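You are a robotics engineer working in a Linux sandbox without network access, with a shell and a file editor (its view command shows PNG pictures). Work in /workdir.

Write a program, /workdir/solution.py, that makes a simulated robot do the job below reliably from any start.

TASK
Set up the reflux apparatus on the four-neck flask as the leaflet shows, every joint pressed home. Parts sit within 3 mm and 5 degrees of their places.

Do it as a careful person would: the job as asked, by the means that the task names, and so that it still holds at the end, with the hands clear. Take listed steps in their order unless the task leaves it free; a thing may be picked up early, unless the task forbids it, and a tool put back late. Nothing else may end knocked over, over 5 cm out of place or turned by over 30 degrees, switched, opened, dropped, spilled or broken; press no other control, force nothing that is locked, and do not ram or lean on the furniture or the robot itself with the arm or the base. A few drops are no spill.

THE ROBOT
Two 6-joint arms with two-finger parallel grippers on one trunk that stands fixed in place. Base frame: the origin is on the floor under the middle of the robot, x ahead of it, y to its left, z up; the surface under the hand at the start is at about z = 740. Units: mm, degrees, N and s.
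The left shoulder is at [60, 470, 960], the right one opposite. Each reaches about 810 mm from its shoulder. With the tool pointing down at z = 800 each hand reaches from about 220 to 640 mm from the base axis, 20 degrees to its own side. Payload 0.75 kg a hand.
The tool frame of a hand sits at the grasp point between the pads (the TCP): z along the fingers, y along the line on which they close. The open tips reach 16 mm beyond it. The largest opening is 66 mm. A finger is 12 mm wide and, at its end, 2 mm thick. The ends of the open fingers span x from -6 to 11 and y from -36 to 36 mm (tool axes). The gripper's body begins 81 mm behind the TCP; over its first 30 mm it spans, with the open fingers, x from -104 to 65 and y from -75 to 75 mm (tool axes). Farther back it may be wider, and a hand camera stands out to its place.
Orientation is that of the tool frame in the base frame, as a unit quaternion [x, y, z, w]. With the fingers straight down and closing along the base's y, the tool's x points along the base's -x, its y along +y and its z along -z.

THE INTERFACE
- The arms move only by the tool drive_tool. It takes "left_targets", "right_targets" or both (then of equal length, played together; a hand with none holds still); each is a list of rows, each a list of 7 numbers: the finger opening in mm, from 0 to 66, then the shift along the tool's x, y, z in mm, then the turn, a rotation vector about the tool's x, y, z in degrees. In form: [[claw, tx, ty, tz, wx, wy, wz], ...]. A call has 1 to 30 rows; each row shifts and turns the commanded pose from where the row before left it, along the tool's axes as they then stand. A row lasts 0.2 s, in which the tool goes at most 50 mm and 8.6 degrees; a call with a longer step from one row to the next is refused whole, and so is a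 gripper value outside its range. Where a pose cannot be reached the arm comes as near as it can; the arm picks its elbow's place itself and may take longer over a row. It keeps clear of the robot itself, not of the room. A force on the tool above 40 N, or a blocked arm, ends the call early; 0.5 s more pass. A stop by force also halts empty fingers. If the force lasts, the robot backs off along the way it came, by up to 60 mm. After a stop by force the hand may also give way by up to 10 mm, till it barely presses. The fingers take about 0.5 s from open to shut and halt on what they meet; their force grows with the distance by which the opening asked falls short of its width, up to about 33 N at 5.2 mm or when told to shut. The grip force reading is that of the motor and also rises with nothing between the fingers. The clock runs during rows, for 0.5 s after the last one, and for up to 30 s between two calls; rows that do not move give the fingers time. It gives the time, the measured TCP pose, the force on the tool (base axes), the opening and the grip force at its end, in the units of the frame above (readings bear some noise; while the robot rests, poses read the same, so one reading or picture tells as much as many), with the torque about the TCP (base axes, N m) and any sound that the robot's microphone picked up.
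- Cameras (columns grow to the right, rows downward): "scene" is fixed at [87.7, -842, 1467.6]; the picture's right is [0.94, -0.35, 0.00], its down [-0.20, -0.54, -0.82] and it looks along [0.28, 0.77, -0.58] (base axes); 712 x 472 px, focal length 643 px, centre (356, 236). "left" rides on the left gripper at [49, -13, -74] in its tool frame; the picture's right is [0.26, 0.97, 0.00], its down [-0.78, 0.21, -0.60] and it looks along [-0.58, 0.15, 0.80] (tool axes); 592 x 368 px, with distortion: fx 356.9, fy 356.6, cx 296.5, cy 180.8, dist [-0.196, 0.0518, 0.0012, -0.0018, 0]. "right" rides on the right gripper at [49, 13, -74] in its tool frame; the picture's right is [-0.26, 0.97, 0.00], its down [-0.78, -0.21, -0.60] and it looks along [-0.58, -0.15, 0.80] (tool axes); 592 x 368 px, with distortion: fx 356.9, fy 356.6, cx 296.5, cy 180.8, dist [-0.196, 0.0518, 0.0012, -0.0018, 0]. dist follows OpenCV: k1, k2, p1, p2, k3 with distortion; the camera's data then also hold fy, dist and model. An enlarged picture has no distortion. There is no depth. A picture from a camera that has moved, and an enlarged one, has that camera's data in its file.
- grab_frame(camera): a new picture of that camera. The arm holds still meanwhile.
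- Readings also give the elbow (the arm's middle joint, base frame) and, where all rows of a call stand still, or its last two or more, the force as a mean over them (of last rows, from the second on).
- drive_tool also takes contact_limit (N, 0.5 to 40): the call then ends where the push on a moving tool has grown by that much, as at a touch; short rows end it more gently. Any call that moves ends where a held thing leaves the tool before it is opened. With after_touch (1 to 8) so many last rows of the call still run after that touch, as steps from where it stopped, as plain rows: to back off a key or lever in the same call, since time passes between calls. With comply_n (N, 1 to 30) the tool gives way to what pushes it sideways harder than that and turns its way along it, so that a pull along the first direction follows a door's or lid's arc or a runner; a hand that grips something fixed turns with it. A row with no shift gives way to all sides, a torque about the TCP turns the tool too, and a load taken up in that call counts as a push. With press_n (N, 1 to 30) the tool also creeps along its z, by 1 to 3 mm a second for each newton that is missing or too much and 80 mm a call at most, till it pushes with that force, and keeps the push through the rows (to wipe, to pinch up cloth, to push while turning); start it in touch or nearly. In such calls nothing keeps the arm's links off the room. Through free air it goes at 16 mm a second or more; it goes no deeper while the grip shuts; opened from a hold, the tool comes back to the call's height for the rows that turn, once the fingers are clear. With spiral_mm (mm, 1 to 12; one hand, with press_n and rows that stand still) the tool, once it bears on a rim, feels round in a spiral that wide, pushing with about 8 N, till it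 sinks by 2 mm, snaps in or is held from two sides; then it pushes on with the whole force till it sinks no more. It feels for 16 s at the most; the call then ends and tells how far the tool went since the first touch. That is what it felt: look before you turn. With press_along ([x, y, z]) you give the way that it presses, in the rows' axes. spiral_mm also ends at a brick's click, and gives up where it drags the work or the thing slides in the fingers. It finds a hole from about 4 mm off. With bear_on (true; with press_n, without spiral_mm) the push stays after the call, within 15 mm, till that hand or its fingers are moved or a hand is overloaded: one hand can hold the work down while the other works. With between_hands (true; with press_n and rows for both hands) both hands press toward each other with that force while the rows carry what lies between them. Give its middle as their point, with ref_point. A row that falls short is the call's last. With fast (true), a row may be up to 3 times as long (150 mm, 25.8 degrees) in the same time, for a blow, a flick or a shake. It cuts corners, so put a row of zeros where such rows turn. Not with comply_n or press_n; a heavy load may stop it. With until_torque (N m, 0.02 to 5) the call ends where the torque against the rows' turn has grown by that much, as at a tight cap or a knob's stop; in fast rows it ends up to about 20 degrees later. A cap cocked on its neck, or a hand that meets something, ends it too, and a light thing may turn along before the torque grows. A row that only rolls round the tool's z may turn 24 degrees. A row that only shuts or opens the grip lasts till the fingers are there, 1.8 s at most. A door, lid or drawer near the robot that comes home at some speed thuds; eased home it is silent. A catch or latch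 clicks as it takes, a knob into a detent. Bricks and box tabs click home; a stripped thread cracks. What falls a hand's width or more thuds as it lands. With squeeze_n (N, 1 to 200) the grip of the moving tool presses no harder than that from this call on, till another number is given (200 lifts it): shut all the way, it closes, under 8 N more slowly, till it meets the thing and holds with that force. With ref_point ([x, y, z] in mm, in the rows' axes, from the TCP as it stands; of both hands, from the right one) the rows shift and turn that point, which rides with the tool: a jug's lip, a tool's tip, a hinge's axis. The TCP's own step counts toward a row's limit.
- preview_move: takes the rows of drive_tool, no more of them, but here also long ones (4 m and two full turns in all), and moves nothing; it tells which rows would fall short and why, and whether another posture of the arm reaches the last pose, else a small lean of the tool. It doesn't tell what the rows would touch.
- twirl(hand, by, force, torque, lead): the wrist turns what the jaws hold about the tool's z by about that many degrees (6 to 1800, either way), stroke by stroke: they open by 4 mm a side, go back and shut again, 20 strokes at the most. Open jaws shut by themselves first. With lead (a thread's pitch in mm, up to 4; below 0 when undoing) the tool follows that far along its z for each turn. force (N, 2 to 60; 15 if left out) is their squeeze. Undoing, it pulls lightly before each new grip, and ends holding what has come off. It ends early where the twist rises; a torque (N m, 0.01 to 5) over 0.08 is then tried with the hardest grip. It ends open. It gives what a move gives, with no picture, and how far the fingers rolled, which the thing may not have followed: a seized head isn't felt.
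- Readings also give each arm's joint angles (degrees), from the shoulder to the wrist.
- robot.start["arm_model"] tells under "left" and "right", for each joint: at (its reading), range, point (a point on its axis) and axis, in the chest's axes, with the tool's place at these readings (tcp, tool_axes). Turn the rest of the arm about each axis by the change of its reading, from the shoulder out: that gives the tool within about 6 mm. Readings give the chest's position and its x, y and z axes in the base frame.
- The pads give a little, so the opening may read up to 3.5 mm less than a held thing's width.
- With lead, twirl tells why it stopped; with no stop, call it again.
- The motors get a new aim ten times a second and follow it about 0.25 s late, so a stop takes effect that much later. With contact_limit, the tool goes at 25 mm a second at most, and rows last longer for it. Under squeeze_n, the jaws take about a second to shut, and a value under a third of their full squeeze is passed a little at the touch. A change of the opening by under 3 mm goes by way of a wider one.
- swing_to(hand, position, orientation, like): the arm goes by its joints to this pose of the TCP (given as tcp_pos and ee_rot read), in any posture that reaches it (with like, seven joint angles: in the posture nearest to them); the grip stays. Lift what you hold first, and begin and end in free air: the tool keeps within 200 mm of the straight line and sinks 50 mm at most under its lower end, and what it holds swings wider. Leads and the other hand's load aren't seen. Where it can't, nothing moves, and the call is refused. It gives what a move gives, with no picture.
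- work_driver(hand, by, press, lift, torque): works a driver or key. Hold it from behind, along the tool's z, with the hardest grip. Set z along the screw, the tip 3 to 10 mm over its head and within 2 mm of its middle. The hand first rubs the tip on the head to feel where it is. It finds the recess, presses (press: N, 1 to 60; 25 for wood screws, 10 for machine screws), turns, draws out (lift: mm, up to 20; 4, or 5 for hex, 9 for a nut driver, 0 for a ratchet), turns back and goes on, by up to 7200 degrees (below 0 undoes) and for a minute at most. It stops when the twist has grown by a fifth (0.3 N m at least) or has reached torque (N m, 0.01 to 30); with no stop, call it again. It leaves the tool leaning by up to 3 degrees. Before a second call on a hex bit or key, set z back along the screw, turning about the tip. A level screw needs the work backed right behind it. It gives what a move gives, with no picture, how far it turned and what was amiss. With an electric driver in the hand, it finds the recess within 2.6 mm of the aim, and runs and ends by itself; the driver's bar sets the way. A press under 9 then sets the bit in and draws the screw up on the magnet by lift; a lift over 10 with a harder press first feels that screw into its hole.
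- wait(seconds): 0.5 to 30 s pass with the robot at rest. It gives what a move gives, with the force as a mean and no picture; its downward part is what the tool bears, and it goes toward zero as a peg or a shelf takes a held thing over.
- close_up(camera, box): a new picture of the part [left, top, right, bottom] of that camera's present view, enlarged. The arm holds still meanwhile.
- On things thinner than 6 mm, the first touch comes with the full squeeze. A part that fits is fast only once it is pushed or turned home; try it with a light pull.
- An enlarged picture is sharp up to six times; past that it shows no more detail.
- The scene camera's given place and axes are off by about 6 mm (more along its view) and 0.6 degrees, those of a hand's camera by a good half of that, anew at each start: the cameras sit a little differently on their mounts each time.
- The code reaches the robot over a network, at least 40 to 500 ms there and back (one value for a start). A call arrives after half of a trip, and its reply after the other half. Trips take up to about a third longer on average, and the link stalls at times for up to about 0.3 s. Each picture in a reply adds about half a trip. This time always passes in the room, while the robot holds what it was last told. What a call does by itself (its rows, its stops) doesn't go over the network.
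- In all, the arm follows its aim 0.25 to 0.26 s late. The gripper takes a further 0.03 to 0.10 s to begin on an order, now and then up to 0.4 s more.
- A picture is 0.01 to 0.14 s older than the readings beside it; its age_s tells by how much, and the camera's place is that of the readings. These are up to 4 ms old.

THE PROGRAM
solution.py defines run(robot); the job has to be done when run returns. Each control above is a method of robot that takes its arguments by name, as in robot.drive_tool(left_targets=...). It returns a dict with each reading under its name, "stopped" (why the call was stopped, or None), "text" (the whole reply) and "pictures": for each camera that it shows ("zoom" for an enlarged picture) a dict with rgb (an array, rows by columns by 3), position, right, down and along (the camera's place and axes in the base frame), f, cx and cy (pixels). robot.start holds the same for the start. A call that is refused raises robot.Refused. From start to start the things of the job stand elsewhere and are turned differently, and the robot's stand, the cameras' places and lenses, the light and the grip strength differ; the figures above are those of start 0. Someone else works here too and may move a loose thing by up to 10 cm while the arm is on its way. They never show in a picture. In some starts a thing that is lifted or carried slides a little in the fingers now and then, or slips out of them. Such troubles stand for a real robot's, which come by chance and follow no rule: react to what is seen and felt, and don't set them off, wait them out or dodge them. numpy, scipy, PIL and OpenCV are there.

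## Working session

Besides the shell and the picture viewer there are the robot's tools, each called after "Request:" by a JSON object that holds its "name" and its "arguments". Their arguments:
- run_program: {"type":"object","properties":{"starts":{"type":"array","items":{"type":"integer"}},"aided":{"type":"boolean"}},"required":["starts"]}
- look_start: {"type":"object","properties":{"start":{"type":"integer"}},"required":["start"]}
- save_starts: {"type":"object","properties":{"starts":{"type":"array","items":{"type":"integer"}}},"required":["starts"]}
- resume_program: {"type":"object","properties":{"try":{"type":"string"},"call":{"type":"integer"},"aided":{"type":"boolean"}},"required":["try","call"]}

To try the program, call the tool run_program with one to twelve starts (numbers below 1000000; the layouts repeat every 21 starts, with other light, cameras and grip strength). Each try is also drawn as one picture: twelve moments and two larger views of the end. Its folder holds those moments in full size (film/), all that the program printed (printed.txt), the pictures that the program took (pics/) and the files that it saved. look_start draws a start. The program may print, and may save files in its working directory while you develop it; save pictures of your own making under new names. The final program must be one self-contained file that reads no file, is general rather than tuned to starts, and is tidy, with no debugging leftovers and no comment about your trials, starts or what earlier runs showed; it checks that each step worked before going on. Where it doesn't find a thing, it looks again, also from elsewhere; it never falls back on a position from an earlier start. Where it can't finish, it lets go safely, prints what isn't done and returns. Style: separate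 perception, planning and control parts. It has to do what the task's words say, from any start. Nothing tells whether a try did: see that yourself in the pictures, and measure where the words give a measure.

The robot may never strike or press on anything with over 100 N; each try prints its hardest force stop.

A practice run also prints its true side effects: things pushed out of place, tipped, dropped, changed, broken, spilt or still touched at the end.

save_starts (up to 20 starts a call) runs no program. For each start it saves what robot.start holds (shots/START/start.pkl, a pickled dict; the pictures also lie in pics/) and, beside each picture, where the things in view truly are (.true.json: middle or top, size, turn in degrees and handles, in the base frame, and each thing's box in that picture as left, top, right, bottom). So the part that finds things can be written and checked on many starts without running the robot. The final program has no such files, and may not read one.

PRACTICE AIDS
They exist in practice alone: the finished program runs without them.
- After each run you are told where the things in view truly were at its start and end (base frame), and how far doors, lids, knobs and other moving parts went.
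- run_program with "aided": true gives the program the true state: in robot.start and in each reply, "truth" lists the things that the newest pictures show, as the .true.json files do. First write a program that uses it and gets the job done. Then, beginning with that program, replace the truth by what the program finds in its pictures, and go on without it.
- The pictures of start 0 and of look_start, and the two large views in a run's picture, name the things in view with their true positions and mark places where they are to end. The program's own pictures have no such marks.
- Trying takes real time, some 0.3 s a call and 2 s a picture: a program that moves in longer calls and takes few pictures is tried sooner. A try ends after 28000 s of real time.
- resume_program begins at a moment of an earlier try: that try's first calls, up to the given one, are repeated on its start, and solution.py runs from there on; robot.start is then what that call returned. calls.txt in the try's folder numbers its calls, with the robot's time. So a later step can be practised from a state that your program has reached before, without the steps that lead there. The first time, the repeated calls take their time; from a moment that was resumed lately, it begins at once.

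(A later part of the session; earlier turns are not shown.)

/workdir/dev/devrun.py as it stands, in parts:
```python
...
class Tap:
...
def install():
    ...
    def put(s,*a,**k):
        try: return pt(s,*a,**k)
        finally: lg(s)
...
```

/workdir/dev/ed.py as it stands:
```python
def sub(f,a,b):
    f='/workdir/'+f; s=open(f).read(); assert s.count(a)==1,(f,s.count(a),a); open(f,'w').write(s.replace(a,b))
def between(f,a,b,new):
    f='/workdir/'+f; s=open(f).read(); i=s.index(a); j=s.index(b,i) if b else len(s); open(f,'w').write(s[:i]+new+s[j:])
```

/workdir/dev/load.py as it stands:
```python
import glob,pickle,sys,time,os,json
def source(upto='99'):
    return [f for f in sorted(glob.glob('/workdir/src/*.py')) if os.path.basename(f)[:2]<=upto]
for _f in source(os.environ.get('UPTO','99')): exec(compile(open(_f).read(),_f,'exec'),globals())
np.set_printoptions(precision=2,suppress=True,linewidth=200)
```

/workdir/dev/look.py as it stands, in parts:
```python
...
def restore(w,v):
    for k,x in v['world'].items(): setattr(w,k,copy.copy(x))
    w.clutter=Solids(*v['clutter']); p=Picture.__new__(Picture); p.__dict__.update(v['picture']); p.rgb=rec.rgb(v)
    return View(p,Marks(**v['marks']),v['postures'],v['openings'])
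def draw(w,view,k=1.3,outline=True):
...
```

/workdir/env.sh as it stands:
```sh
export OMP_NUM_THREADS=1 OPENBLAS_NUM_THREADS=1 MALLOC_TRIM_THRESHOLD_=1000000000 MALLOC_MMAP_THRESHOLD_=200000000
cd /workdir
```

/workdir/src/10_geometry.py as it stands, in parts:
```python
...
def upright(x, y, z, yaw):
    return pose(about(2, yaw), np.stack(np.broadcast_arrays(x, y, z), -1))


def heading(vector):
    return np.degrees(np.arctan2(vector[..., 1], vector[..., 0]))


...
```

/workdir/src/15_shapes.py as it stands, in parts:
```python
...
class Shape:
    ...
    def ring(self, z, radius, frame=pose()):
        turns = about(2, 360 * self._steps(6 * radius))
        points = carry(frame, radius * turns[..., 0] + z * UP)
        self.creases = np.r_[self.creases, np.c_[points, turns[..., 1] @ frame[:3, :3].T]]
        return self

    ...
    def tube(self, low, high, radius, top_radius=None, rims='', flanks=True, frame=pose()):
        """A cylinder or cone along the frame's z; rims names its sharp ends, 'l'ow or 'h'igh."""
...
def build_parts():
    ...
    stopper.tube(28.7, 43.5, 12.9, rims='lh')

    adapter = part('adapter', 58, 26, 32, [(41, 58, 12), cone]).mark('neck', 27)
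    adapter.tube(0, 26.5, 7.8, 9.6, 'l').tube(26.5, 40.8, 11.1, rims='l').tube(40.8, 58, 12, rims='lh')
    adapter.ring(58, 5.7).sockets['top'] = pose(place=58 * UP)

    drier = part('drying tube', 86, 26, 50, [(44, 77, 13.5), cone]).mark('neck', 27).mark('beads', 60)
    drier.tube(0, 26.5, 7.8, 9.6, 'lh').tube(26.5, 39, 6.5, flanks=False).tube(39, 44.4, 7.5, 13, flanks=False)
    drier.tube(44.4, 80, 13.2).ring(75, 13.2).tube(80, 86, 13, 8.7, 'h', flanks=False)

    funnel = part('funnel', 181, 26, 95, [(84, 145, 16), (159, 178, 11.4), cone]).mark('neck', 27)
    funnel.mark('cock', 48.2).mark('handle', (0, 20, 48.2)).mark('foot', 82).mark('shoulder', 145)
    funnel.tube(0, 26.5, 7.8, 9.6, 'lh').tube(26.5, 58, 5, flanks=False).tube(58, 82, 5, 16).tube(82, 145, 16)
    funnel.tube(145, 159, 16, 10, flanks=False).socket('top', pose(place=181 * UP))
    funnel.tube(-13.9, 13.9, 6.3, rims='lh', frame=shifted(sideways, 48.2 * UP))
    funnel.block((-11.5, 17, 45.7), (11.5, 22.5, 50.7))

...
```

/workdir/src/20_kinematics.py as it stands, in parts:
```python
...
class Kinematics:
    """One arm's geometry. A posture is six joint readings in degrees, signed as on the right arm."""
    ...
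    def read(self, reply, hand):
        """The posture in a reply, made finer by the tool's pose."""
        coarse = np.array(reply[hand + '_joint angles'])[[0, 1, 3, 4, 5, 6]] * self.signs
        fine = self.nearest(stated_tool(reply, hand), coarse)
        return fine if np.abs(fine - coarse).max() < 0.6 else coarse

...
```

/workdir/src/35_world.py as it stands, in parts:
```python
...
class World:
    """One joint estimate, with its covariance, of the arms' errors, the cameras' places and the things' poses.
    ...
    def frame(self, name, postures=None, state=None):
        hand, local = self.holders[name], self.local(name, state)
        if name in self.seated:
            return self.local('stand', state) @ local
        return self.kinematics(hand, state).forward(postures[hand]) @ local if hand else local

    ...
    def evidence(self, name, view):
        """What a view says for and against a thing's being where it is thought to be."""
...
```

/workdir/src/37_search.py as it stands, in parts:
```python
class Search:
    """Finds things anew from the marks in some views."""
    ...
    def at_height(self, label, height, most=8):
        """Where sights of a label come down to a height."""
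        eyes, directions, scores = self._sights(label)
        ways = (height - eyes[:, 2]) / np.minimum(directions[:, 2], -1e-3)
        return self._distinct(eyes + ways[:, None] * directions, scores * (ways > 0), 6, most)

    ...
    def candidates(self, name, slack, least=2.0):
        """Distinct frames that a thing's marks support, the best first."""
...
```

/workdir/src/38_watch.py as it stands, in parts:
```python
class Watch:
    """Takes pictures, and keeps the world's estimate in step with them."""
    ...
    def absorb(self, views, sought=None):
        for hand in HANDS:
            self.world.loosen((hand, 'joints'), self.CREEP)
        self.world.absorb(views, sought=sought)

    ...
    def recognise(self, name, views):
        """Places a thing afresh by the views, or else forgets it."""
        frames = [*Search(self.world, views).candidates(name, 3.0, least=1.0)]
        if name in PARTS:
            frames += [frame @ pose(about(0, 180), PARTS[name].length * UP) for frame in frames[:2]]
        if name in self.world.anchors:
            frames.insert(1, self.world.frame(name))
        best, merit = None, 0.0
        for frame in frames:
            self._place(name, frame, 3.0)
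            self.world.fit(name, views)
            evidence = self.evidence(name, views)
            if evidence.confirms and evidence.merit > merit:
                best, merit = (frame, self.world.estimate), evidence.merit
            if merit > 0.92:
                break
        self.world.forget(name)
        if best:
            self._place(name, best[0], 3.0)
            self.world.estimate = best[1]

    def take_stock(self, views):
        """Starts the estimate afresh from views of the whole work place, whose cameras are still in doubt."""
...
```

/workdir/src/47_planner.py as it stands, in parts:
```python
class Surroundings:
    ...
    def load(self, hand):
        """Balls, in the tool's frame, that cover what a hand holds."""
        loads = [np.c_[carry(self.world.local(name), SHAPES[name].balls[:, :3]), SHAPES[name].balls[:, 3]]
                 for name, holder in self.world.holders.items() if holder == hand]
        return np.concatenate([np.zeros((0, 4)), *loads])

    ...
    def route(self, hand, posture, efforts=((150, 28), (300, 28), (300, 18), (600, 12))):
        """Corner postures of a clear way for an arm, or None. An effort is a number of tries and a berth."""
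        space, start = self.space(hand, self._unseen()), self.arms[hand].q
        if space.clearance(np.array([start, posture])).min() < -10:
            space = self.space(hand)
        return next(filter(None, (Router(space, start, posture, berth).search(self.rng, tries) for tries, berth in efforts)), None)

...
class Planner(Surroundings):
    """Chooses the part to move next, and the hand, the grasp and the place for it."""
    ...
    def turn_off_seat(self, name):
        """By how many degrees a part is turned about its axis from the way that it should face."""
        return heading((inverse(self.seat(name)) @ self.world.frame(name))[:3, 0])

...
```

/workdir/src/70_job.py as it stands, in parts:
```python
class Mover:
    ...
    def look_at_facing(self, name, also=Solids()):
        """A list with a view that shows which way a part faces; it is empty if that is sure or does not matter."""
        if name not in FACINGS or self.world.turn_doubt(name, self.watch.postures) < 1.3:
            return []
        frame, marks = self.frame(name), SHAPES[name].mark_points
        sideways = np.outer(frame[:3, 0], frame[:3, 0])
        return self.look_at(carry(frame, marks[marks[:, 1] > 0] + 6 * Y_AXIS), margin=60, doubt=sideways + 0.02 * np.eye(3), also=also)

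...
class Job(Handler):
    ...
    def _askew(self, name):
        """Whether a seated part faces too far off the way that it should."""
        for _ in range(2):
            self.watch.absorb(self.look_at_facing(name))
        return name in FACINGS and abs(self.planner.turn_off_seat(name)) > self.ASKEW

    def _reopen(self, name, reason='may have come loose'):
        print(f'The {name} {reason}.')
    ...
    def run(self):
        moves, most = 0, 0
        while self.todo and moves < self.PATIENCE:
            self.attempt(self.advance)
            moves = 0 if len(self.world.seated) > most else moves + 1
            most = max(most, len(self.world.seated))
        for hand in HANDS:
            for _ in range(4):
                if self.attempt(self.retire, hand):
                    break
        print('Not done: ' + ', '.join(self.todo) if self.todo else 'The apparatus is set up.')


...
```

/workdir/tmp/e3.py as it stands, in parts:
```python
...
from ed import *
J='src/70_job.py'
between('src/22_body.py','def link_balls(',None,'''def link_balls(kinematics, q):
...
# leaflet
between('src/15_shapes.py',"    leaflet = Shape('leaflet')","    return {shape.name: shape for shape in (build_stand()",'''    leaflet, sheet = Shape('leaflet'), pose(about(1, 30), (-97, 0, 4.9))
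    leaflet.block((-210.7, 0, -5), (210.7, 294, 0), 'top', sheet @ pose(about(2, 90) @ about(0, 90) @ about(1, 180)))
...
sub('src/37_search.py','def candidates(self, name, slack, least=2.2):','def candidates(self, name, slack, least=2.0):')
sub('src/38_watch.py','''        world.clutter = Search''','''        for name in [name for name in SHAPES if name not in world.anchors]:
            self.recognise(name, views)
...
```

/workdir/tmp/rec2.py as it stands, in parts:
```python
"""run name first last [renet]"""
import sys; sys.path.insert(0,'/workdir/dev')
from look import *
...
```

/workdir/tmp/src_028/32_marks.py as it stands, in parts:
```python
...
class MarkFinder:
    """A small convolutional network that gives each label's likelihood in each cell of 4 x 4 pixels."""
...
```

```bash
cd /workdir && . ./env.sh && cat > tmp/e4.py <<'EOF'
import sys; sys.path.insert(0,'/workdir/dev')
from ed import *
sub('src/15_shapes.py',"drier.tube(44.4, 80, 13.2).ring(75, 13.2).tube(80, 86, 13, 8.7, 'h', flanks=False)","drier.tube(44.4, 80, 13.4).ring(78.2, 13.4).tube(80, 86.3, 13, 9.4, 'h', flanks=False)")
EOF
python3 tmp/e4.py; python3 -c "import sys; sys.path.insert(0,'/workdir/dev'); import devrun; devrun.install()" && cat tmp/t2.py tmp/t4.py tmp/rs.py tmp/rec2.py tmp/plan.py
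```

```text
import sys; sys.path.insert(0,'/workdir/tmp')
from rs import *
Q=[]
for f in sorted(glob.glob('runs/0[12]*/views.pkl')):
    try: s=pickle.load(open(f,'rb'))
    except Exception: continue
    for h in HANDS: K=Kinematics(s,h); q=K.read(s,h); Q.append([*q,K.room(q)])
Q=np.array(Q); print(len(Q),Q.min(0),Q.max(0),np.sort(Q[:,6])[:10],K.low,K.high)
w,p,V=state('029_start2049',26); p.arms['right'].width=66
r=p.picking('septum',False); print(devrun.desc(r)); st=p.stand_off(r,(130.,100.,75.)); print(st)
sp=p.space('right'); print([ (sp.clearance(q),sp.arm_clearance(q)) for _,q in st])
K=w.kinematics('right')
for back in range(45,260,15):
    q=K.nearest(lifted(r.frame@r.hold,-back),r.posture); print(back,q.round(),sp.arm_clearance(q).round(1),sp.hand_clearance(K.forward(q)).round(1))
import sys; sys.path.insert(0,'/workdir/tmp')
from rs import *
w,V=read(glob.glob('runs/029_start2039')[0]); views=[restore(w,v) for v in V[:22]]
S=Search(w,views); sh=SHAPES['leaflet']
for l,pt in zip(sh.mark_labels,sh.mark_points):
    print(LABELS[l],S.at_height(l,TABLE+pt[2]).round().tolist(),[(i,round(float(v.marks.scores[v.marks.labels==l].max()),2)) for i,v in enumerate(views) if (v.marks.labels==l).any()])
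print(S.candidates('leaflet',3.0)[:,:3,3])
print([t for v in V for t in v['truth'] or [] if t['name']=='leaflet'][:3])
for d in sorted(glob.glob('runs/02[789]*')):
    w,V=read(d); v=V[min(30,len(V)-1)]; restore(w,v)
    print(d[5:],[n for n in FURNITURE if n not in w.anchors], ((inverse(w.frame('stand'))@w.frame('leaflet'))[:2,3].round(),heading(w.frame('leaflet')[:3,0]).round()) if 'leaflet' in w.anchors else '', (w.frame('stand')[:2,3].round()) if 'stand' in w.anchors else '')
import sys; sys.path.insert(0,'/workdir/dev')
from look import *
import devrun, types
def state(run,i):
    d=glob.glob('/workdir/runs/'+run+'*')[0]; w,V=read(d); V={v['i']:v for v in V}; v=V[i]; view=restore(w,v); w.covariance=v['cov'].copy()
    arms={h:types.SimpleNamespace(q=v['postures'][h],width=v['openings'][h]) for h in HANDS}
    return w,Planner(w,arms),V
if __name__=='__main__':
    w,p,V=state('027_start2017',43); print(p.parked)
    todo=list(SEATS)
    for k in range(3):
        t=time.time(); r=p.resting('thermometer',todo,False,upright(477,131,759,0)); print(devrun.desc(r),r.direct,time.time()-t)
    for f in sorted(glob.glob('runs/02[07]*/views.pkl'))[:20]:
        s=pickle.load(open(f,'rb')); w=World(s); arms={h:types.SimpleNamespace(q=np.zeros(6)) for h in HANDS}; p=Planner(w,arms); print(np.round(s['pictures']['scene']['position']),[p.parked[h][0] for h in HANDS],end='; ')
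"""run name first last [renet]"""
import sys; sys.path.insert(0,'/workdir/dev')
from look import *
import devrun,types
run,name,a,b=sys.argv[1],sys.argv[2],int(sys.argv[3]),int(sys.argv[4])
w,V=read(glob.glob('runs/'+run+'*')[0]); V={v['i']:v for v in V}
views=[restore(w,V[i]) for i in range(a,b+1)]; w.covariance=V[b]['cov'].copy()
if len(sys.argv)>5:
    F=MarkFinder()
    for v in views: v.marks=F.find(v.picture)
watch=Watch.__new__(Watch); watch.world=w
T=[t for i in range(a,b+1) for t in V[i]['truth'] or [] if devrun.NAMES.get(t['name'])==name][-1]
print({k:T[k] for k in T if k!='box'})
ev=watch.evidence
def e2(n,vs):
    e=ev(n,vs); F=w.frame(n); print('  cand',devrun.centre(n,F).round(),F[:3,2].round(2),astuple(e),'%.2f'%e.fidelity,e.confirms); return e
watch.evidence=e2
t=time.process_time(); watch.recognise(name,views); print(name in w.anchors,time.process_time()-t)
import sys; sys.path.insert(0,'/workdir/dev')
from load import *
class A:
    def __init__(s,q): s.q=q; s.width=66.
def setup(d):
    import rec
    start,P=rec.read(d+'/pics.pkl'); start['pictures']={p['cam']:dict(p,rgb=rec.rgb(p)) for p in P[:3]}; D=pickle.load(open(d+'/fit.pkl','rb')); w=World(start)
    for k,F in D['poses'].items():
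        if k[:4]=='leaf':
            if abs(F[1,3]-D['poses']['stand'][1,3])>200: continue
            k='leaflet'
        w.put(k,F,[1]*6)
    arms={h:A(None) for h in HANDS}; p=Planner(w,arms)
    for h in HANDS: arms[h].q=p.PARKED[h]
    return w,p,arms
def desc(r):
    z=r.hold[:3,2]; a=angle_between(z,-UP)*(1 if r.hold[2,0]<0 else -1); return '%s h%.0f a%.0f m%.1f'%(r.hand[0],(r.hold[2,3]+7*z[2]),a,r.merit)
if __name__=='__main__':
  for d in sys.argv[1:]:
    w,p,arms=setup(d); t0=time.process_time(); out=[]; todo=list(SEATS); check=True
    for it in range(14):
        if not todo: break
        aside=p.in_the_way(todo) if check else None; check=bool(aside); name=aside or todo[0]
        faced=name in FACINGS; r=p.picking(name,faced,not aside); o=name[:4]+' '
        if r is None: out.append(o+'NOPICK'); w.put(name,p.seat(name),[1]*6); todo.remove(name); continue
        origin=r.frame; show=not r.direct; o+=desc(r)
        for i in range(4):
            w.put(name,inverse(r.hold),[1]*6,r.hand); arms[r.hand].q=r.posture; arms[r.hand].width=r.width-1; arms[other(r.hand)].q=p.PARKED[other(r.hand)]; arms[other(r.hand)].width=66
            s=None if aside else p.seating(name,faced)
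            if s: o+='/%.1f'%s.merit; todo.remove(name); break
            h=None if aside else p.handover(name,faced)
            if not(h and h[1].direct):
                s=p.resting(name,todo,faced,origin)
                if s and (s.direct or not h): o+=' REST %s %s %s %s'%(s.host,s.frame[:2,3].round(),round(s.frame[2,2]),s.direct); break
            if not h: o+=' STUCK'; break
            r=h[1]; o+=' >>'+desc(r)
        if show: out.append(o)
        if s: w.put(name,s.frame,[1]*6)
        else: break
        for h in HANDS: arms[h].q=p.PARKED[h]; arms[h].width=66
    print(d[-4:],round(time.process_time()-t0),todo,' | '.join(out),flush=True)
```

```bash
cd /workdir && . ./env.sh && cat dev/devrun.py dev/look.py && sed -i 's/p\.PARKED/p.parked/g' tmp/plan.py && ls runs | sed 's/_start.*//' | uniq -c | tr '\n' ' '
```

```text
"""dev harness: runs src/ with tracing into log.txt and labelled views into views.pkl"""
import load,functools,traceback
from load import *
NAMES={'red septum':'septum','thermometer adapter':'adapter','dropping funnel':'funnel','bulb condenser':'condenser','yellow thermometer':'thermometer','green stopper':'stopper','drying tube':'drying tube'}
S=dict(depth=0,t=0,calls=0,pics=0,job=None,truth={},views=[],cpu=time.process_time())
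def log(*a): print('%4d %4.0f %3.0f'%(S['calls'],S['t'],time.process_time()-S['cpu']),' '*S['depth']+' '.join(str(x) for x in a),file=S['log'],flush=True)
def desc(r):
    if isinstance(r,Reach):
        z=r.hold[:3,2]; a=angle_between(z,-UP)*(1 if r.hold[2,0]<0 else -1); return '<%s h%.0f a%.0f o%.0f m%.1f %s %s q%s>'%(r.hand[0],(r.hold[2,3]+7*z[2]),a,r.opening,r.merit,r.host[:4],r.frame[:3,3].round().astype(int).tolist(),r.posture.round().astype(int).tolist())
    if isinstance(r,(str,bool,np.bool_)): return str(r)
    if isinstance(r,(float,int,np.floating)): return '%.1f'%r
    if isinstance(r,(list,tuple)) and r and isinstance(r[0],str): return ','.join(r)
    if isinstance(r,(list,tuple)) and r and isinstance(r[0],View): return 'v'+','.join(str(v.i) for v in r[-6:])
    return ''
def trace(cls,name,after=None,quiet=False):
    f=getattr(cls,name)
    @functools.wraps(f)
    def g(self,*a,**k):
        if not quiet: log(name,*filter(None,map(desc,a)))
        S['depth']+=1
        try:
            r=f(self,*a,**k)
            if after: after(self,r,*a,**k)
            return r
        except Setback as e:
            if not getattr(e,'seen',0): log('!!',e); e.seen=1
            raise
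        finally: S['depth']-=1
    setattr(cls,name,g)
def centre(name,F):
    off={'funnel':3.5,'condenser':10.5}.get(name,0); L=210 if name=='thermometer' else PARTS[name].length
    return carry(F,(0,off,L/2))
def errors(names=None):
    j=S['job']; E={n:centre(n,j.frame(n))-t['centre'] for n,t in S['truth'].items() if n in j.world.anchors}
    g=np.median(list(E.values()),0) if E else 0
    return ' '.join('%s%s'%(n[:4],(e-g).round().astype(int).tolist()) for n,e in E.items() if not names or n in names)+' gauge %s'%np.round(g)
class Tap:
    def __init__(s,robot): s.robot=robot; s.start=robot.start; s.Refused=robot.Refused; s.note(robot.start)
    def note(s,r):
        S['t']=r.get('time',S['t'])
        for t in r.get('truth') or []:
            if t['name'] in NAMES: S['truth'][NAMES[t['name']]]=t
    def __getattr__(s,name):
        def call(**kw):
            S['calls']+=1
            if S['calls']>S['limit'] or os.path.exists('/workdir/STOP') or os.path.exists('STOP'): raise TimeoutError
            r=getattr(s.robot,name)(**kw); s.note(r); S['last']=r
            pickle.dump(dict(n=S['calls'],name=name,kw=kw,r={k:v for k,v in r.items() if k not in('pictures','truth','text')},want=S.pop('want',None)),S['c']); S['c'].flush()
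            extra=[l for l in r.get('text','').split('\n') if l.startswith('heard') or 'reach' in l or 'short' in l]
            if extra or r.get('stopped'): log('#',name,r.get('stopped'),extra)
            return r
        return call
def flush_views(watch):
    w=watch.world
    for v in S['views']:
        pickle.dump(dict(i=v.i,cam=v.picture.camera,jpg=cv2.imencode('.jpg',v.picture.rgb[...,::-1],[cv2.IMWRITE_JPEG_QUALITY,96,cv2.IMWRITE_JPEG_SAMPLING_FACTOR,cv2.IMWRITE_JPEG_SAMPLING_FACTOR_444])[1],
            picture={k:x for k,x in v.picture.__dict__.items() if k not in('rgb','tones')},marks=v.marks.__dict__,postures=v.postures,openings=v.openings,call=v.call,truth=v.truth,
            world={k:copy.copy(getattr(w,k)) for k in('mean','anchors','holders','seated')},sd=np.sqrt(np.diag(w.covariance)),cov=w.covariance.copy(),clutter=(w.clutter.frames,w.clutter.sizes)),S['f'])
    S['f'].flush(); S['views']=[]
def install():
    def viewed(self,v,*a): v.i=S['pics']; v.call=S['calls']; v.truth=(S.get('last') or {}).get('truth'); S['pics']+=1; S['views'].append(v)
    trace(Watch,'_view',viewed,True)
    f=Arm._send
    def send(self,aims):
        if 'stand' in S['job'].world.anchors and S['job'].surveyed: flush_views(S['job'].watch)
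        return f(self,aims)
    fo=Arm.follow
    def follow(self,path,free=True): S['want']=dict(hand=self.hand,q0=self.q.copy(),path=np.array(path),aim=self.aim.copy(),side=self.side.copy(),free=free); return fo(self,path,free)
    Arm.follow=follow
    gr=Arm.grip
    def grip(self,o):
        j=S['job']; n=S.get('picking'); at=lambda:(inverse(j.frame(n))@j.tool(self.hand))[:3,3].round(1)
        a=o==0 and at(); gr(self,o)
        if o==0: log('close',S['hold'][:3,3].round(1),a,at())
    Arm.grip=grip
    ap=Handler._approach
    def approach(s,n,r): S['picking']=n; S['hold']=r.hold; return ap(s,n,r)
    Handler._approach=approach
    Arm._send=send; Job.surveyed=False
    def surveyed(self,r): self.surveyed=True; log(errors())
    trace(Mover,'survey',surveyed)
    trace(Watch,'take_stock',lambda s,r,v:log('lacks',[n for n in SHAPES if n not in s.world.anchors],errors()))
    trace(Mover,'find',lambda s,r,names,*a,**k:log(errors(names)))
    trace(Mover,'look_at',lambda s,r,*a,**k:log('look_at',[(v.i,v.picture.camera) for v in r]),True)
    trace(Handler,'_track',lambda s,r,name,views,*a:log('track',name,r,desc(views),*['%d/%d/%d %d:%.2f;'%(*astuple(e)[:4],e.fidelity) for v in views for e in [s.world.evidence(name,v)]],errors([name]) if S['truth'] else ''),True)
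    for n in('pick','put','hand_over','press'): trace(Handler,n)
    trace(Handler,'_grasp',lambda s,r,name,reach:log('width %.1f of %.1f'%(s.arms[reach.hand].width,reach.width)),True)
    trace(Handler,'_take_aim',lambda s,r,name,reach,l:log('aim sd %.2f'%np.sqrt(np.trace(l.doubt())),'change',gap(reach.frame@reach.hold,l.tool(0)).round(1)),True)
    trace(Planner,'in_the_way',lambda s,r,t:log('in_the_way',r),True)
    def stepped(s,r,h): S.setdefault('steps',[]).append('%.0f:%.1f/%.1f'%(h,r,s.offset()[1]))
    trace(Lowering,'_step',stepped,True)
    def lg(s,*a):
        if S.get('steps'): log('descend',*S.pop('steps'),'F',np.round(S['last'].get('left_ft_force',0)),np.round(S['last'].get('right_ft_force',0)))
    lt=Handler._let_go
    def let_go(s,*a): lg(s); return lt(s,*a)
    Handler._let_go=let_go
    pt=Handler.put
    def put(s,*a,**k):
        try: return pt(s,*a,**k)
        finally: lg(s)
    Handler.put=put
    trace(Job,'_look_over',lambda s,r:log('over',desc(r),*['%s %.1f/%.1f'%(n[:4],*s.planner.off_seat(n)) for n in SEATS if s.planner.in_socket(n)]),True)
    trace(Job,'advance',quiet=True)
def run(robot,hook=None,limit=1500,patience=None):
    if os.path.exists('/workdir/STOP'): os.remove('/workdir/STOP')
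    S['limit']=limit; Job.PATIENCE=patience or Job.PATIENCE
    S['log']=open('log.txt','w'); S['c']=open('calls.pkl','wb'); S['f']=open('views.pkl','wb'); pickle.dump({k:v if k!='pictures' else {c:{a:(b if a!='rgb' else np.zeros(b.shape,'u1')) for a,b in p.items()} for c,p in v.items()} for k,v in robot.start.items()},S['f'])
    install(); job=S['job']=Job(Tap(robot))
    try: hook(job) if hook else job.run()
    except TimeoutError: log('limit')
    except Exception: log(traceback.format_exc()); print(traceback.format_exc()[-600:])
    finally: flush_views(job.watch); log('end pics',S['pics'])
"""python3 dev/look.py run i j k ...: views with the estimate and the found marks drawn in"""
import sys; sys.path.insert(0,'/workdir/dev')
from load import *
import rec
def read(d):
    start,V=rec.read(d+'/views.pkl'); w=World(start); return w,V
def restore(w,v):
    for k,x in v['world'].items(): setattr(w,k,copy.copy(x))
    w.clutter=Solids(*v['clutter']); p=Picture.__new__(Picture); p.__dict__.update(v['picture']); p.rgb=rec.rgb(v)
    return View(p,Marks(**v['marks']),v['postures'],v['openings'])
def draw(w,view,k=1.3,outline=True):
    p=view.picture; im=cv2.resize(p.rgb[...,::-1],None,fx=k,fy=k,interpolation=cv2.INTER_CUBIC); eye=w.eye(p.camera,view.postures); sc=w.screens(p.camera,view.postures,view.openings)
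    for n in w.anchors if outline else ():
        F=w.frame(n,view.postures); pts,_=visible_outline(p,eye,SHAPES[n],F,sc)
        for u in p.pixels(carry(inverse(eye)@F,pts))*k if len(pts) else (): cv2.circle(im,(int(u[0]*8-4),int(u[1]*8-4)),6,(0,255,0),-1,cv2.LINE_AA,3)
    m=view.marks
    for l,r,s,lv in zip(m.labels,m.rays,m.scores,m.levels):
        if s>.4:
            u=p.pixels(np.r_[r,1])*k; c=(0,0,255) if lv==1 else (255,0,255); cv2.drawMarker(im,(int(u[0]),int(u[1])),c,0,7)
            if lv==1: cv2.putText(im,LABELS[l][:2]+LABELS[l].split()[-1][:2],(int(u[0])+4,int(u[1])),0,.35,c,1)
    return im
if __name__=='__main__':
    d=glob.glob('/workdir/runs/'+sys.argv[1]+'*')[0] if '/' not in sys.argv[1] else sys.argv[1]; w,V=read(d); V={v['i']:v for v in V}; ims=[]
    for a in sys.argv[2:]:
        i=int(a.rstrip('r')); im=draw(w,restore(w,V[i]),outline=a[-1]!='r'); im=cv2.resize(im,(770,480),interpolation=cv2.INTER_AREA); cv2.putText(im,'%d %s'%(i,V[i]['cam']),(5,18),0,.6,(0,0,255),2); ims.append(im)
    ims+=[ims[0]*0]*(len(ims)%2); cv2.imwrite('/workdir/tmp/v.png',np.vstack([np.hstack(ims[i:i+2]) for i in range(0,len(ims),2)]))
      1 002       1 003       1 004       1 005       1 006       1 007       2 008       2 009       1 010       1 011       1 012       1 013       1 014       1 015       1 016       1 017       2 018       9 019       9 020       1 021       1 022       1 023       1 024       2 025       3 026       8 027      10 028      10 029 
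```

```bash
cd /workdir && . ./env.sh && cat > tmp/t8.py <<'EOF'
import sys; sys.path.insert(0,'/workdir/tmp')
from rs import *
F=MarkFinder()
for run in sys.argv[1:]:
    d=glob.glob('runs/'+run+'*')[0]; w,V=read(d); views=[restore(w,v) for v in V[:14]]
    watch=Watch.__new__(Watch); watch.world=w
    watch.body=types.SimpleNamespace(arms={h:types.SimpleNamespace(q=V[13]['postures'][h],width=66) for h in HANDS})
    t=time.process_time(); watch.take_stock(views)
    T=[t for v in V for t in v['truth'] or [] if t['name']=='leaflet'][:1]
    e=watch.evidence('leaflet',views) if 'leaflet' in w.anchors else None
    print(run,'%.0fs'%(time.process_time()-t),'lack',[n for n in SHAPES if n not in w.anchors], (w.frame('leaflet')[:3,3].round(),heading(w.frame('leaflet')[:3,0]).round(1), (w.frame('leaflet')-w.frame('stand'))[:2,3].round(),astuple(e),round(e.fidelity,2)) if e else '',[{k:t[k] for k in t if k not in('box','name')} for t in T],flush=True)
EOF
python3 tmp/t8.py 029_start2039 027_start2019 029_start2035 029_start2038 029_start2046 029_start2048 029_start2049
```

```text
029_start2039 20s lack ['leaflet']  [{'centre': [689.0, 580.0, 873.0], 'size': [420.0, 193.0, 265.0], 'yaw': -90.0, 'tilt': 0, 'foot_top_z': [740.0, 1005.0]}]
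027_start2019 21s lack [] (array([692., -14., 740.]), np.float64(-0.2), array([ 241., -115.]), (np.float64(18.0), np.float64(11.0), np.float64(0.0), np.float64(816.0), np.float64(631.9487221441018)), np.float64(0.77)) [{'centre': [689.0, -15.0, 873.0], 'size': [420.0, 193.0, 265.0], 'yaw': -90.0, 'tilt': 0, 'foot_top_z': [740.0, 1005.0]}]
029_start2035 20s lack [] (array([625., -57., 741.]), np.float64(-0.4), array([ 223., -108.]), (np.float64(21.0), np.float64(17.0), np.float64(0.0), np.float64(720.0), np.float64(517.7309124486397)), np.float64(0.72)) [{'centre': [622.0, -57.0, 873.0], 'size': [420.0, 193.0, 265.0], 'yaw': -90.0, 'tilt': 0, 'foot_top_z': [740.0, 1005.0]}]
029_start2038 21s lack [] (array([ 626., -172.,  741.]), np.float64(-1.0), array([ 227., -121.]), (np.float64(15.0), np.float64(12.0), np.float64(0.0), np.float64(674.0), np.float64(599.6516050958716)), np.float64(0.88)) [{'centre': [626.0, -170.0, 873.0], 'size': [420.0, 193.0, 265.0], 'yaw': -91.0, 'tilt': 0, 'foot_top_z': [740.0, 1005.0]}]
029_start2046 23s lack [] (array([691., -83., 741.]), np.float64(-0.5), array([239., -84.]), (np.float64(16.0), np.float64(15.0), np.float64(0.0), np.float64(543.0), np.float64(539.1045424053273)), np.float64(0.98)) [{'centre': [688.0, -83.0, 873.0], 'size': [420.0, 193.0, 265.0], 'yaw': -90.0, 'tilt': 0, 'foot_top_z': [740.0, 1005.0]}]
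029_start2048 22s lack [] (array([ 681., -158.,  740.]), np.float64(-1.1), array([227., -58.]), (np.float64(14.0), np.float64(10.0), np.float64(0.0), np.float64(714.0), np.float64(548.6802676080536)), np.float64(0.76)) [{'centre': [689.0, 580.0, 873.0], 'size': [420.0, 193.0, 265.0], 'yaw': -90.0, 'tilt': 0, 'foot_top_z': [740.0, 1005.0]}]
029_start2049 27s lack [] (array([ 685., -230.,  740.]), np.float64(0.6), array([232., -85.]), (np.float64(12.0), np.float64(9.0), np.float64(0.0), np.float64(719.0), np.float64(569.670886283682)), np.float64(0.79)) [{'centre': [689.0, 530.0, 873.0], 'size': [420.0, 193.0, 265.0], 'yaw': -90.0, 'tilt': 0, 'foot_top_z': [740.0, 1005.0]}]
```

```bash
cd /workdir && . ./env.sh && python3 - <<'EOF'
import sys; sys.path.insert(0,'/workdir/tmp')
from rs import *
w,V=read(glob.glob('runs/029_start2039')[0]); views=[restore(w,v) for v in V[:22]]
S=Search(w,views); sh=SHAPES['leaflet']
for l,pt in zip(sh.mark_labels,sh.mark_points):
    print(LABELS[l],S.at_height(l,TABLE+pt[2]).round().tolist(),[(i,round(float(v.marks.scores[v.marks.labels==l].max()),2)) for i,v in enumerate(views) if (v.marks.labels==l).any()])
print(S.candidates('leaflet',3.0,1.0)[:,:3,3], w.frame('stand')[:3,3])
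print(set(tuple(t['centre']) for v in V for t in v['truth'] or [] if t['name']=='leaflet'))
watch=Watch.__new__(Watch); watch.world=w; w.covariance=V[21]['cov'].copy()
ev=watch.evidence
def e2(n,vs):
    e=ev(n,vs); F=w.frame(n); print('  cand',F[:3,3].round(),astuple(e),'%.2f'%e.fidelity,e.confirms); return e
watch.evidence=e2
watch.recognise('leaflet',views[:14]); print('leaflet' in w.anchors)
watch.recognise('leaflet',views); print('leaflet' in w.anchors)
w.put('leaflet',upright(691,-120,740,0),np.ones(6))
ims=[cv2.resize(draw(w,views[i]),(770,480)) for i in (0,3,7,8,10,11)]
cv2.imwrite('/workdir/tmp/v.png',np.vstack([np.hstack(ims[i:i+2]) for i in range(0,len(ims),2)]))
EOF
```

```text
leaflet left foot [[595.0, 374.0, 740.0], [601.0, 32.0, 740.0], [594.0, 796.0, 740.0], [565.0, 231.0, 740.0], [609.0, 62.0, 740.0], [595.0, 25.0, 740.0], [631.0, 143.0, 740.0], [338.0, -382.0, 740.0]] [(0, 0.41), (2, 0.56), (3, 0.31), (4, 0.42), (5, 0.54), (6, 0.69), (7, 0.57), (8, 0.4), (9, 0.65), (10, 0.34), (11, 0.45), (12, 0.27), (13, 0.29), (14, 0.29), (15, 0.3), (17, 0.43), (19, 0.26), (21, 0.42)]
leaflet left head [] []
leaflet right foot [[595.0, 374.0, 740.0], [594.0, 795.0, 740.0], [601.0, 32.0, 740.0], [565.0, 230.0, 740.0], [609.0, 62.0, 740.0], [595.0, 25.0, 740.0], [632.0, 146.0, 740.0], [338.0, -381.0, 740.0]] [(0, 0.44), (2, 0.6), (3, 0.33), (4, 0.44), (5, 0.57), (6, 0.71), (7, 0.58), (8, 0.45), (9, 0.67), (10, 0.39), (11, 0.51), (12, 0.28), (13, 0.31), (14, 0.33), (15, 0.32), (17, 0.46), (19, 0.27), (21, 0.44)]
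leaflet right head [] []
[[ 690.92 -185.03  740.  ]] [450.29 -96.24 739.67]
{(689.0, 580.0, 873.0), (685.0, -189.0, 873.0)}
False
  cand [ 686. -185.  740.] (np.float64(18.0), np.float64(2.0), np.float64(0.0), np.float64(1158.0), np.float64(1094.632673003175)) 0.94 True
True
```

View /workdir/tmp/v.png

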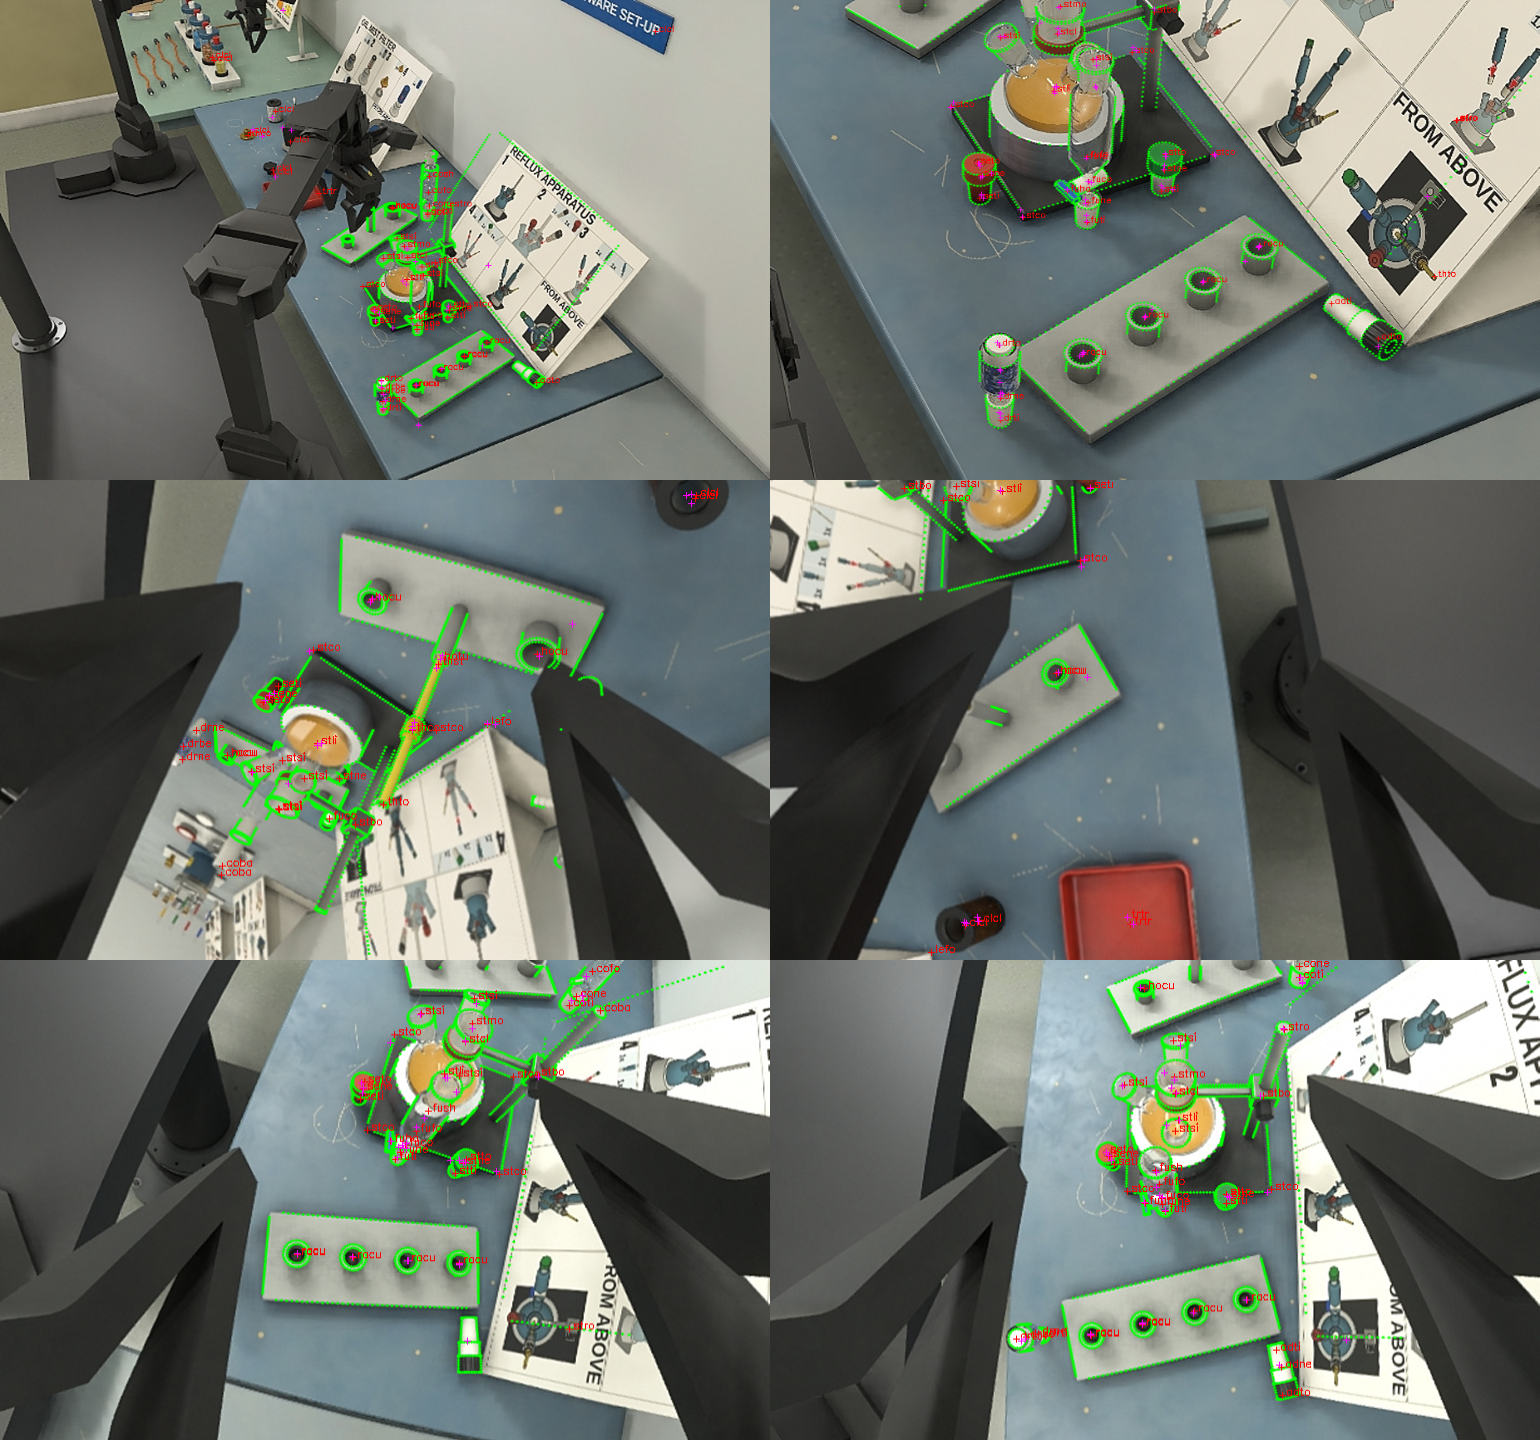

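```bash
cd /workdir && . ./env.sh && cat > tmp/e5.py <<'EOF'
import sys; sys.path.insert(0,'/workdir/dev')
from ed import *
sub('src/38_watch.py',"candidates(name, 3.0, least=1.0)]","candidates(name, 3.0, least=1.0 if name in PARTS else 0.4)]")
sub('src/70_job.py','''        for _ in range(2):
            self.watch.absorb(self.look_at_facing(name))
        return name in FACINGS and abs(self.planner.turn_off_seat(name)) > self.ASKEW
''','''        for _ in range(2):
            if views := self.look_at_facing(name):
                self.watch.absorb(views)
        return name in FACINGS and abs(self.planner.turn_off_seat(name)) > self.ASKEW
''')
sub('src/70_job.py','''        print('Not done: ' + ', '.join(self.todo) if self.todo else 'The apparatus is set up.')
''','''        faults = [f'the {name} is not home' for name in self.todo]
        faults += [f'the {name} faces the wrong way' for name in FACINGS
                   if name in self.world.seated and abs(self.planner.turn_off_seat(name)) > 5]
        print(f"Not done: {', '.join(faults)}." if faults else 'The apparatus is set up.')
''')
EOF
python3 tmp/e5.py; python3 tmp/t8.py 029_start2039; python3 - <<'EOF'
import sys; sys.path.insert(0,'/workdir/tmp')
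from rs import *
s=pickle.load(open(glob.glob('runs/029_start2052*/views.pkl')[0],'rb'))
w=World(s); arms={h:types.SimpleNamespace(q=Kinematics(s,h).read(s,h),width=66.) for h in HANDS}; p=Planner(w,arms); p.lacking=set(SHAPES)
for h in HANDS:
    t=time.time(); r=p.route(h,p.parked[h]); print(h,arms[h].q.round(),None if r is None else np.round(r),time.time()-t); 
    if r is not None: arms[h].q=r[-1]
EOF
```

```text
029_start2039 18s lack [] (array([ 686., -186.,  740.]), np.float64(-1.4), array([236., -89.]), (np.float64(9.0), np.float64(2.0), np.float64(0.0), np.float64(743.0), np.float64(729.6841111716467)), np.float64(0.98)) [{'centre': [689.0, 580.0, 873.0], 'size': [420.0, 193.0, 265.0], 'yaw': -90.0, 'tilt': 0, 'foot_top_z': [740.0, 1005.0]}]
left [-49.  -2.  75.   0. 108. -49.] [[-49.  -2.  75.   0. 108. -49.]
 [-82. -35. 125.   0.  70.   0.]] 0.021443605422973633
right [ 64.  47.  15.   0. 119.  64.] [[ 64.  47.  15.   0. 119.  64.]
 [-10. -35. 125.   0.  70.   0.]] 0.025503873825073242
```

```bash
cd /workdir && . ./env.sh && ls runs/*/fit.pkl | tr '\n' ' '
```

```text
runs/018_start1008/fit.pkl runs/018_start1009/fit.pkl runs/019_start1010/fit.pkl runs/019_start1011/fit.pkl runs/019_start1012/fit.pkl runs/019_start1013/fit.pkl runs/019_start1014/fit.pkl runs/019_start1015/fit.pkl runs/019_start1016/fit.pkl runs/019_start1017/fit.pkl runs/019_start1018/fit.pkl runs/020_start1019/fit.pkl runs/020_start1020/fit.pkl runs/020_start1021/fit.pkl runs/020_start1022/fit.pkl runs/020_start1023/fit.pkl runs/020_start1024/fit.pkl runs/020_start1025/fit.pkl runs/020_start1026/fit.pkl runs/020_start1027/fit.pkl 
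```

```bash
cd /workdir && . ./env.sh && python3 dev/build.py dev 750 14 && cat solution.py && cat dev/build.py && ( nice python3 tmp/plan.py runs/018_start100[89] runs/019_start101* runs/020_start10* > tmp/plan.log 2>&1 & )
```

```text
import os,sys
os.environ['OMP_NUM_THREADS']=os.environ['OPENBLAS_NUM_THREADS']='1'
sys.path.insert(0,'/workdir/dev')
import devrun
def run(robot): devrun.run(robot,limit=750,patience=14)
"""build.py final -> single file;  build.py dev LIMIT PATIENCE -> stub"""
import glob,sys
if sys.argv[1]=='final':
    s='\n\n'.join(open(f).read() for f in sorted(glob.glob('/workdir/src/*.py'))); open('/workdir/solution.py','w').write(s); print(len(s),s.count('\n'))
else:
    open('/workdir/solution.py','w').write("import os,sys\nos.environ['OMP_NUM_THREADS']=os.environ['OPENBLAS_NUM_THREADS']='1'\nsys.path.insert(0,'/workdir/dev')\nimport devrun\ndef run(robot): devrun.run(robot,limit=%s,patience=%s)\n"%tuple(sys.argv[2:4]))
```

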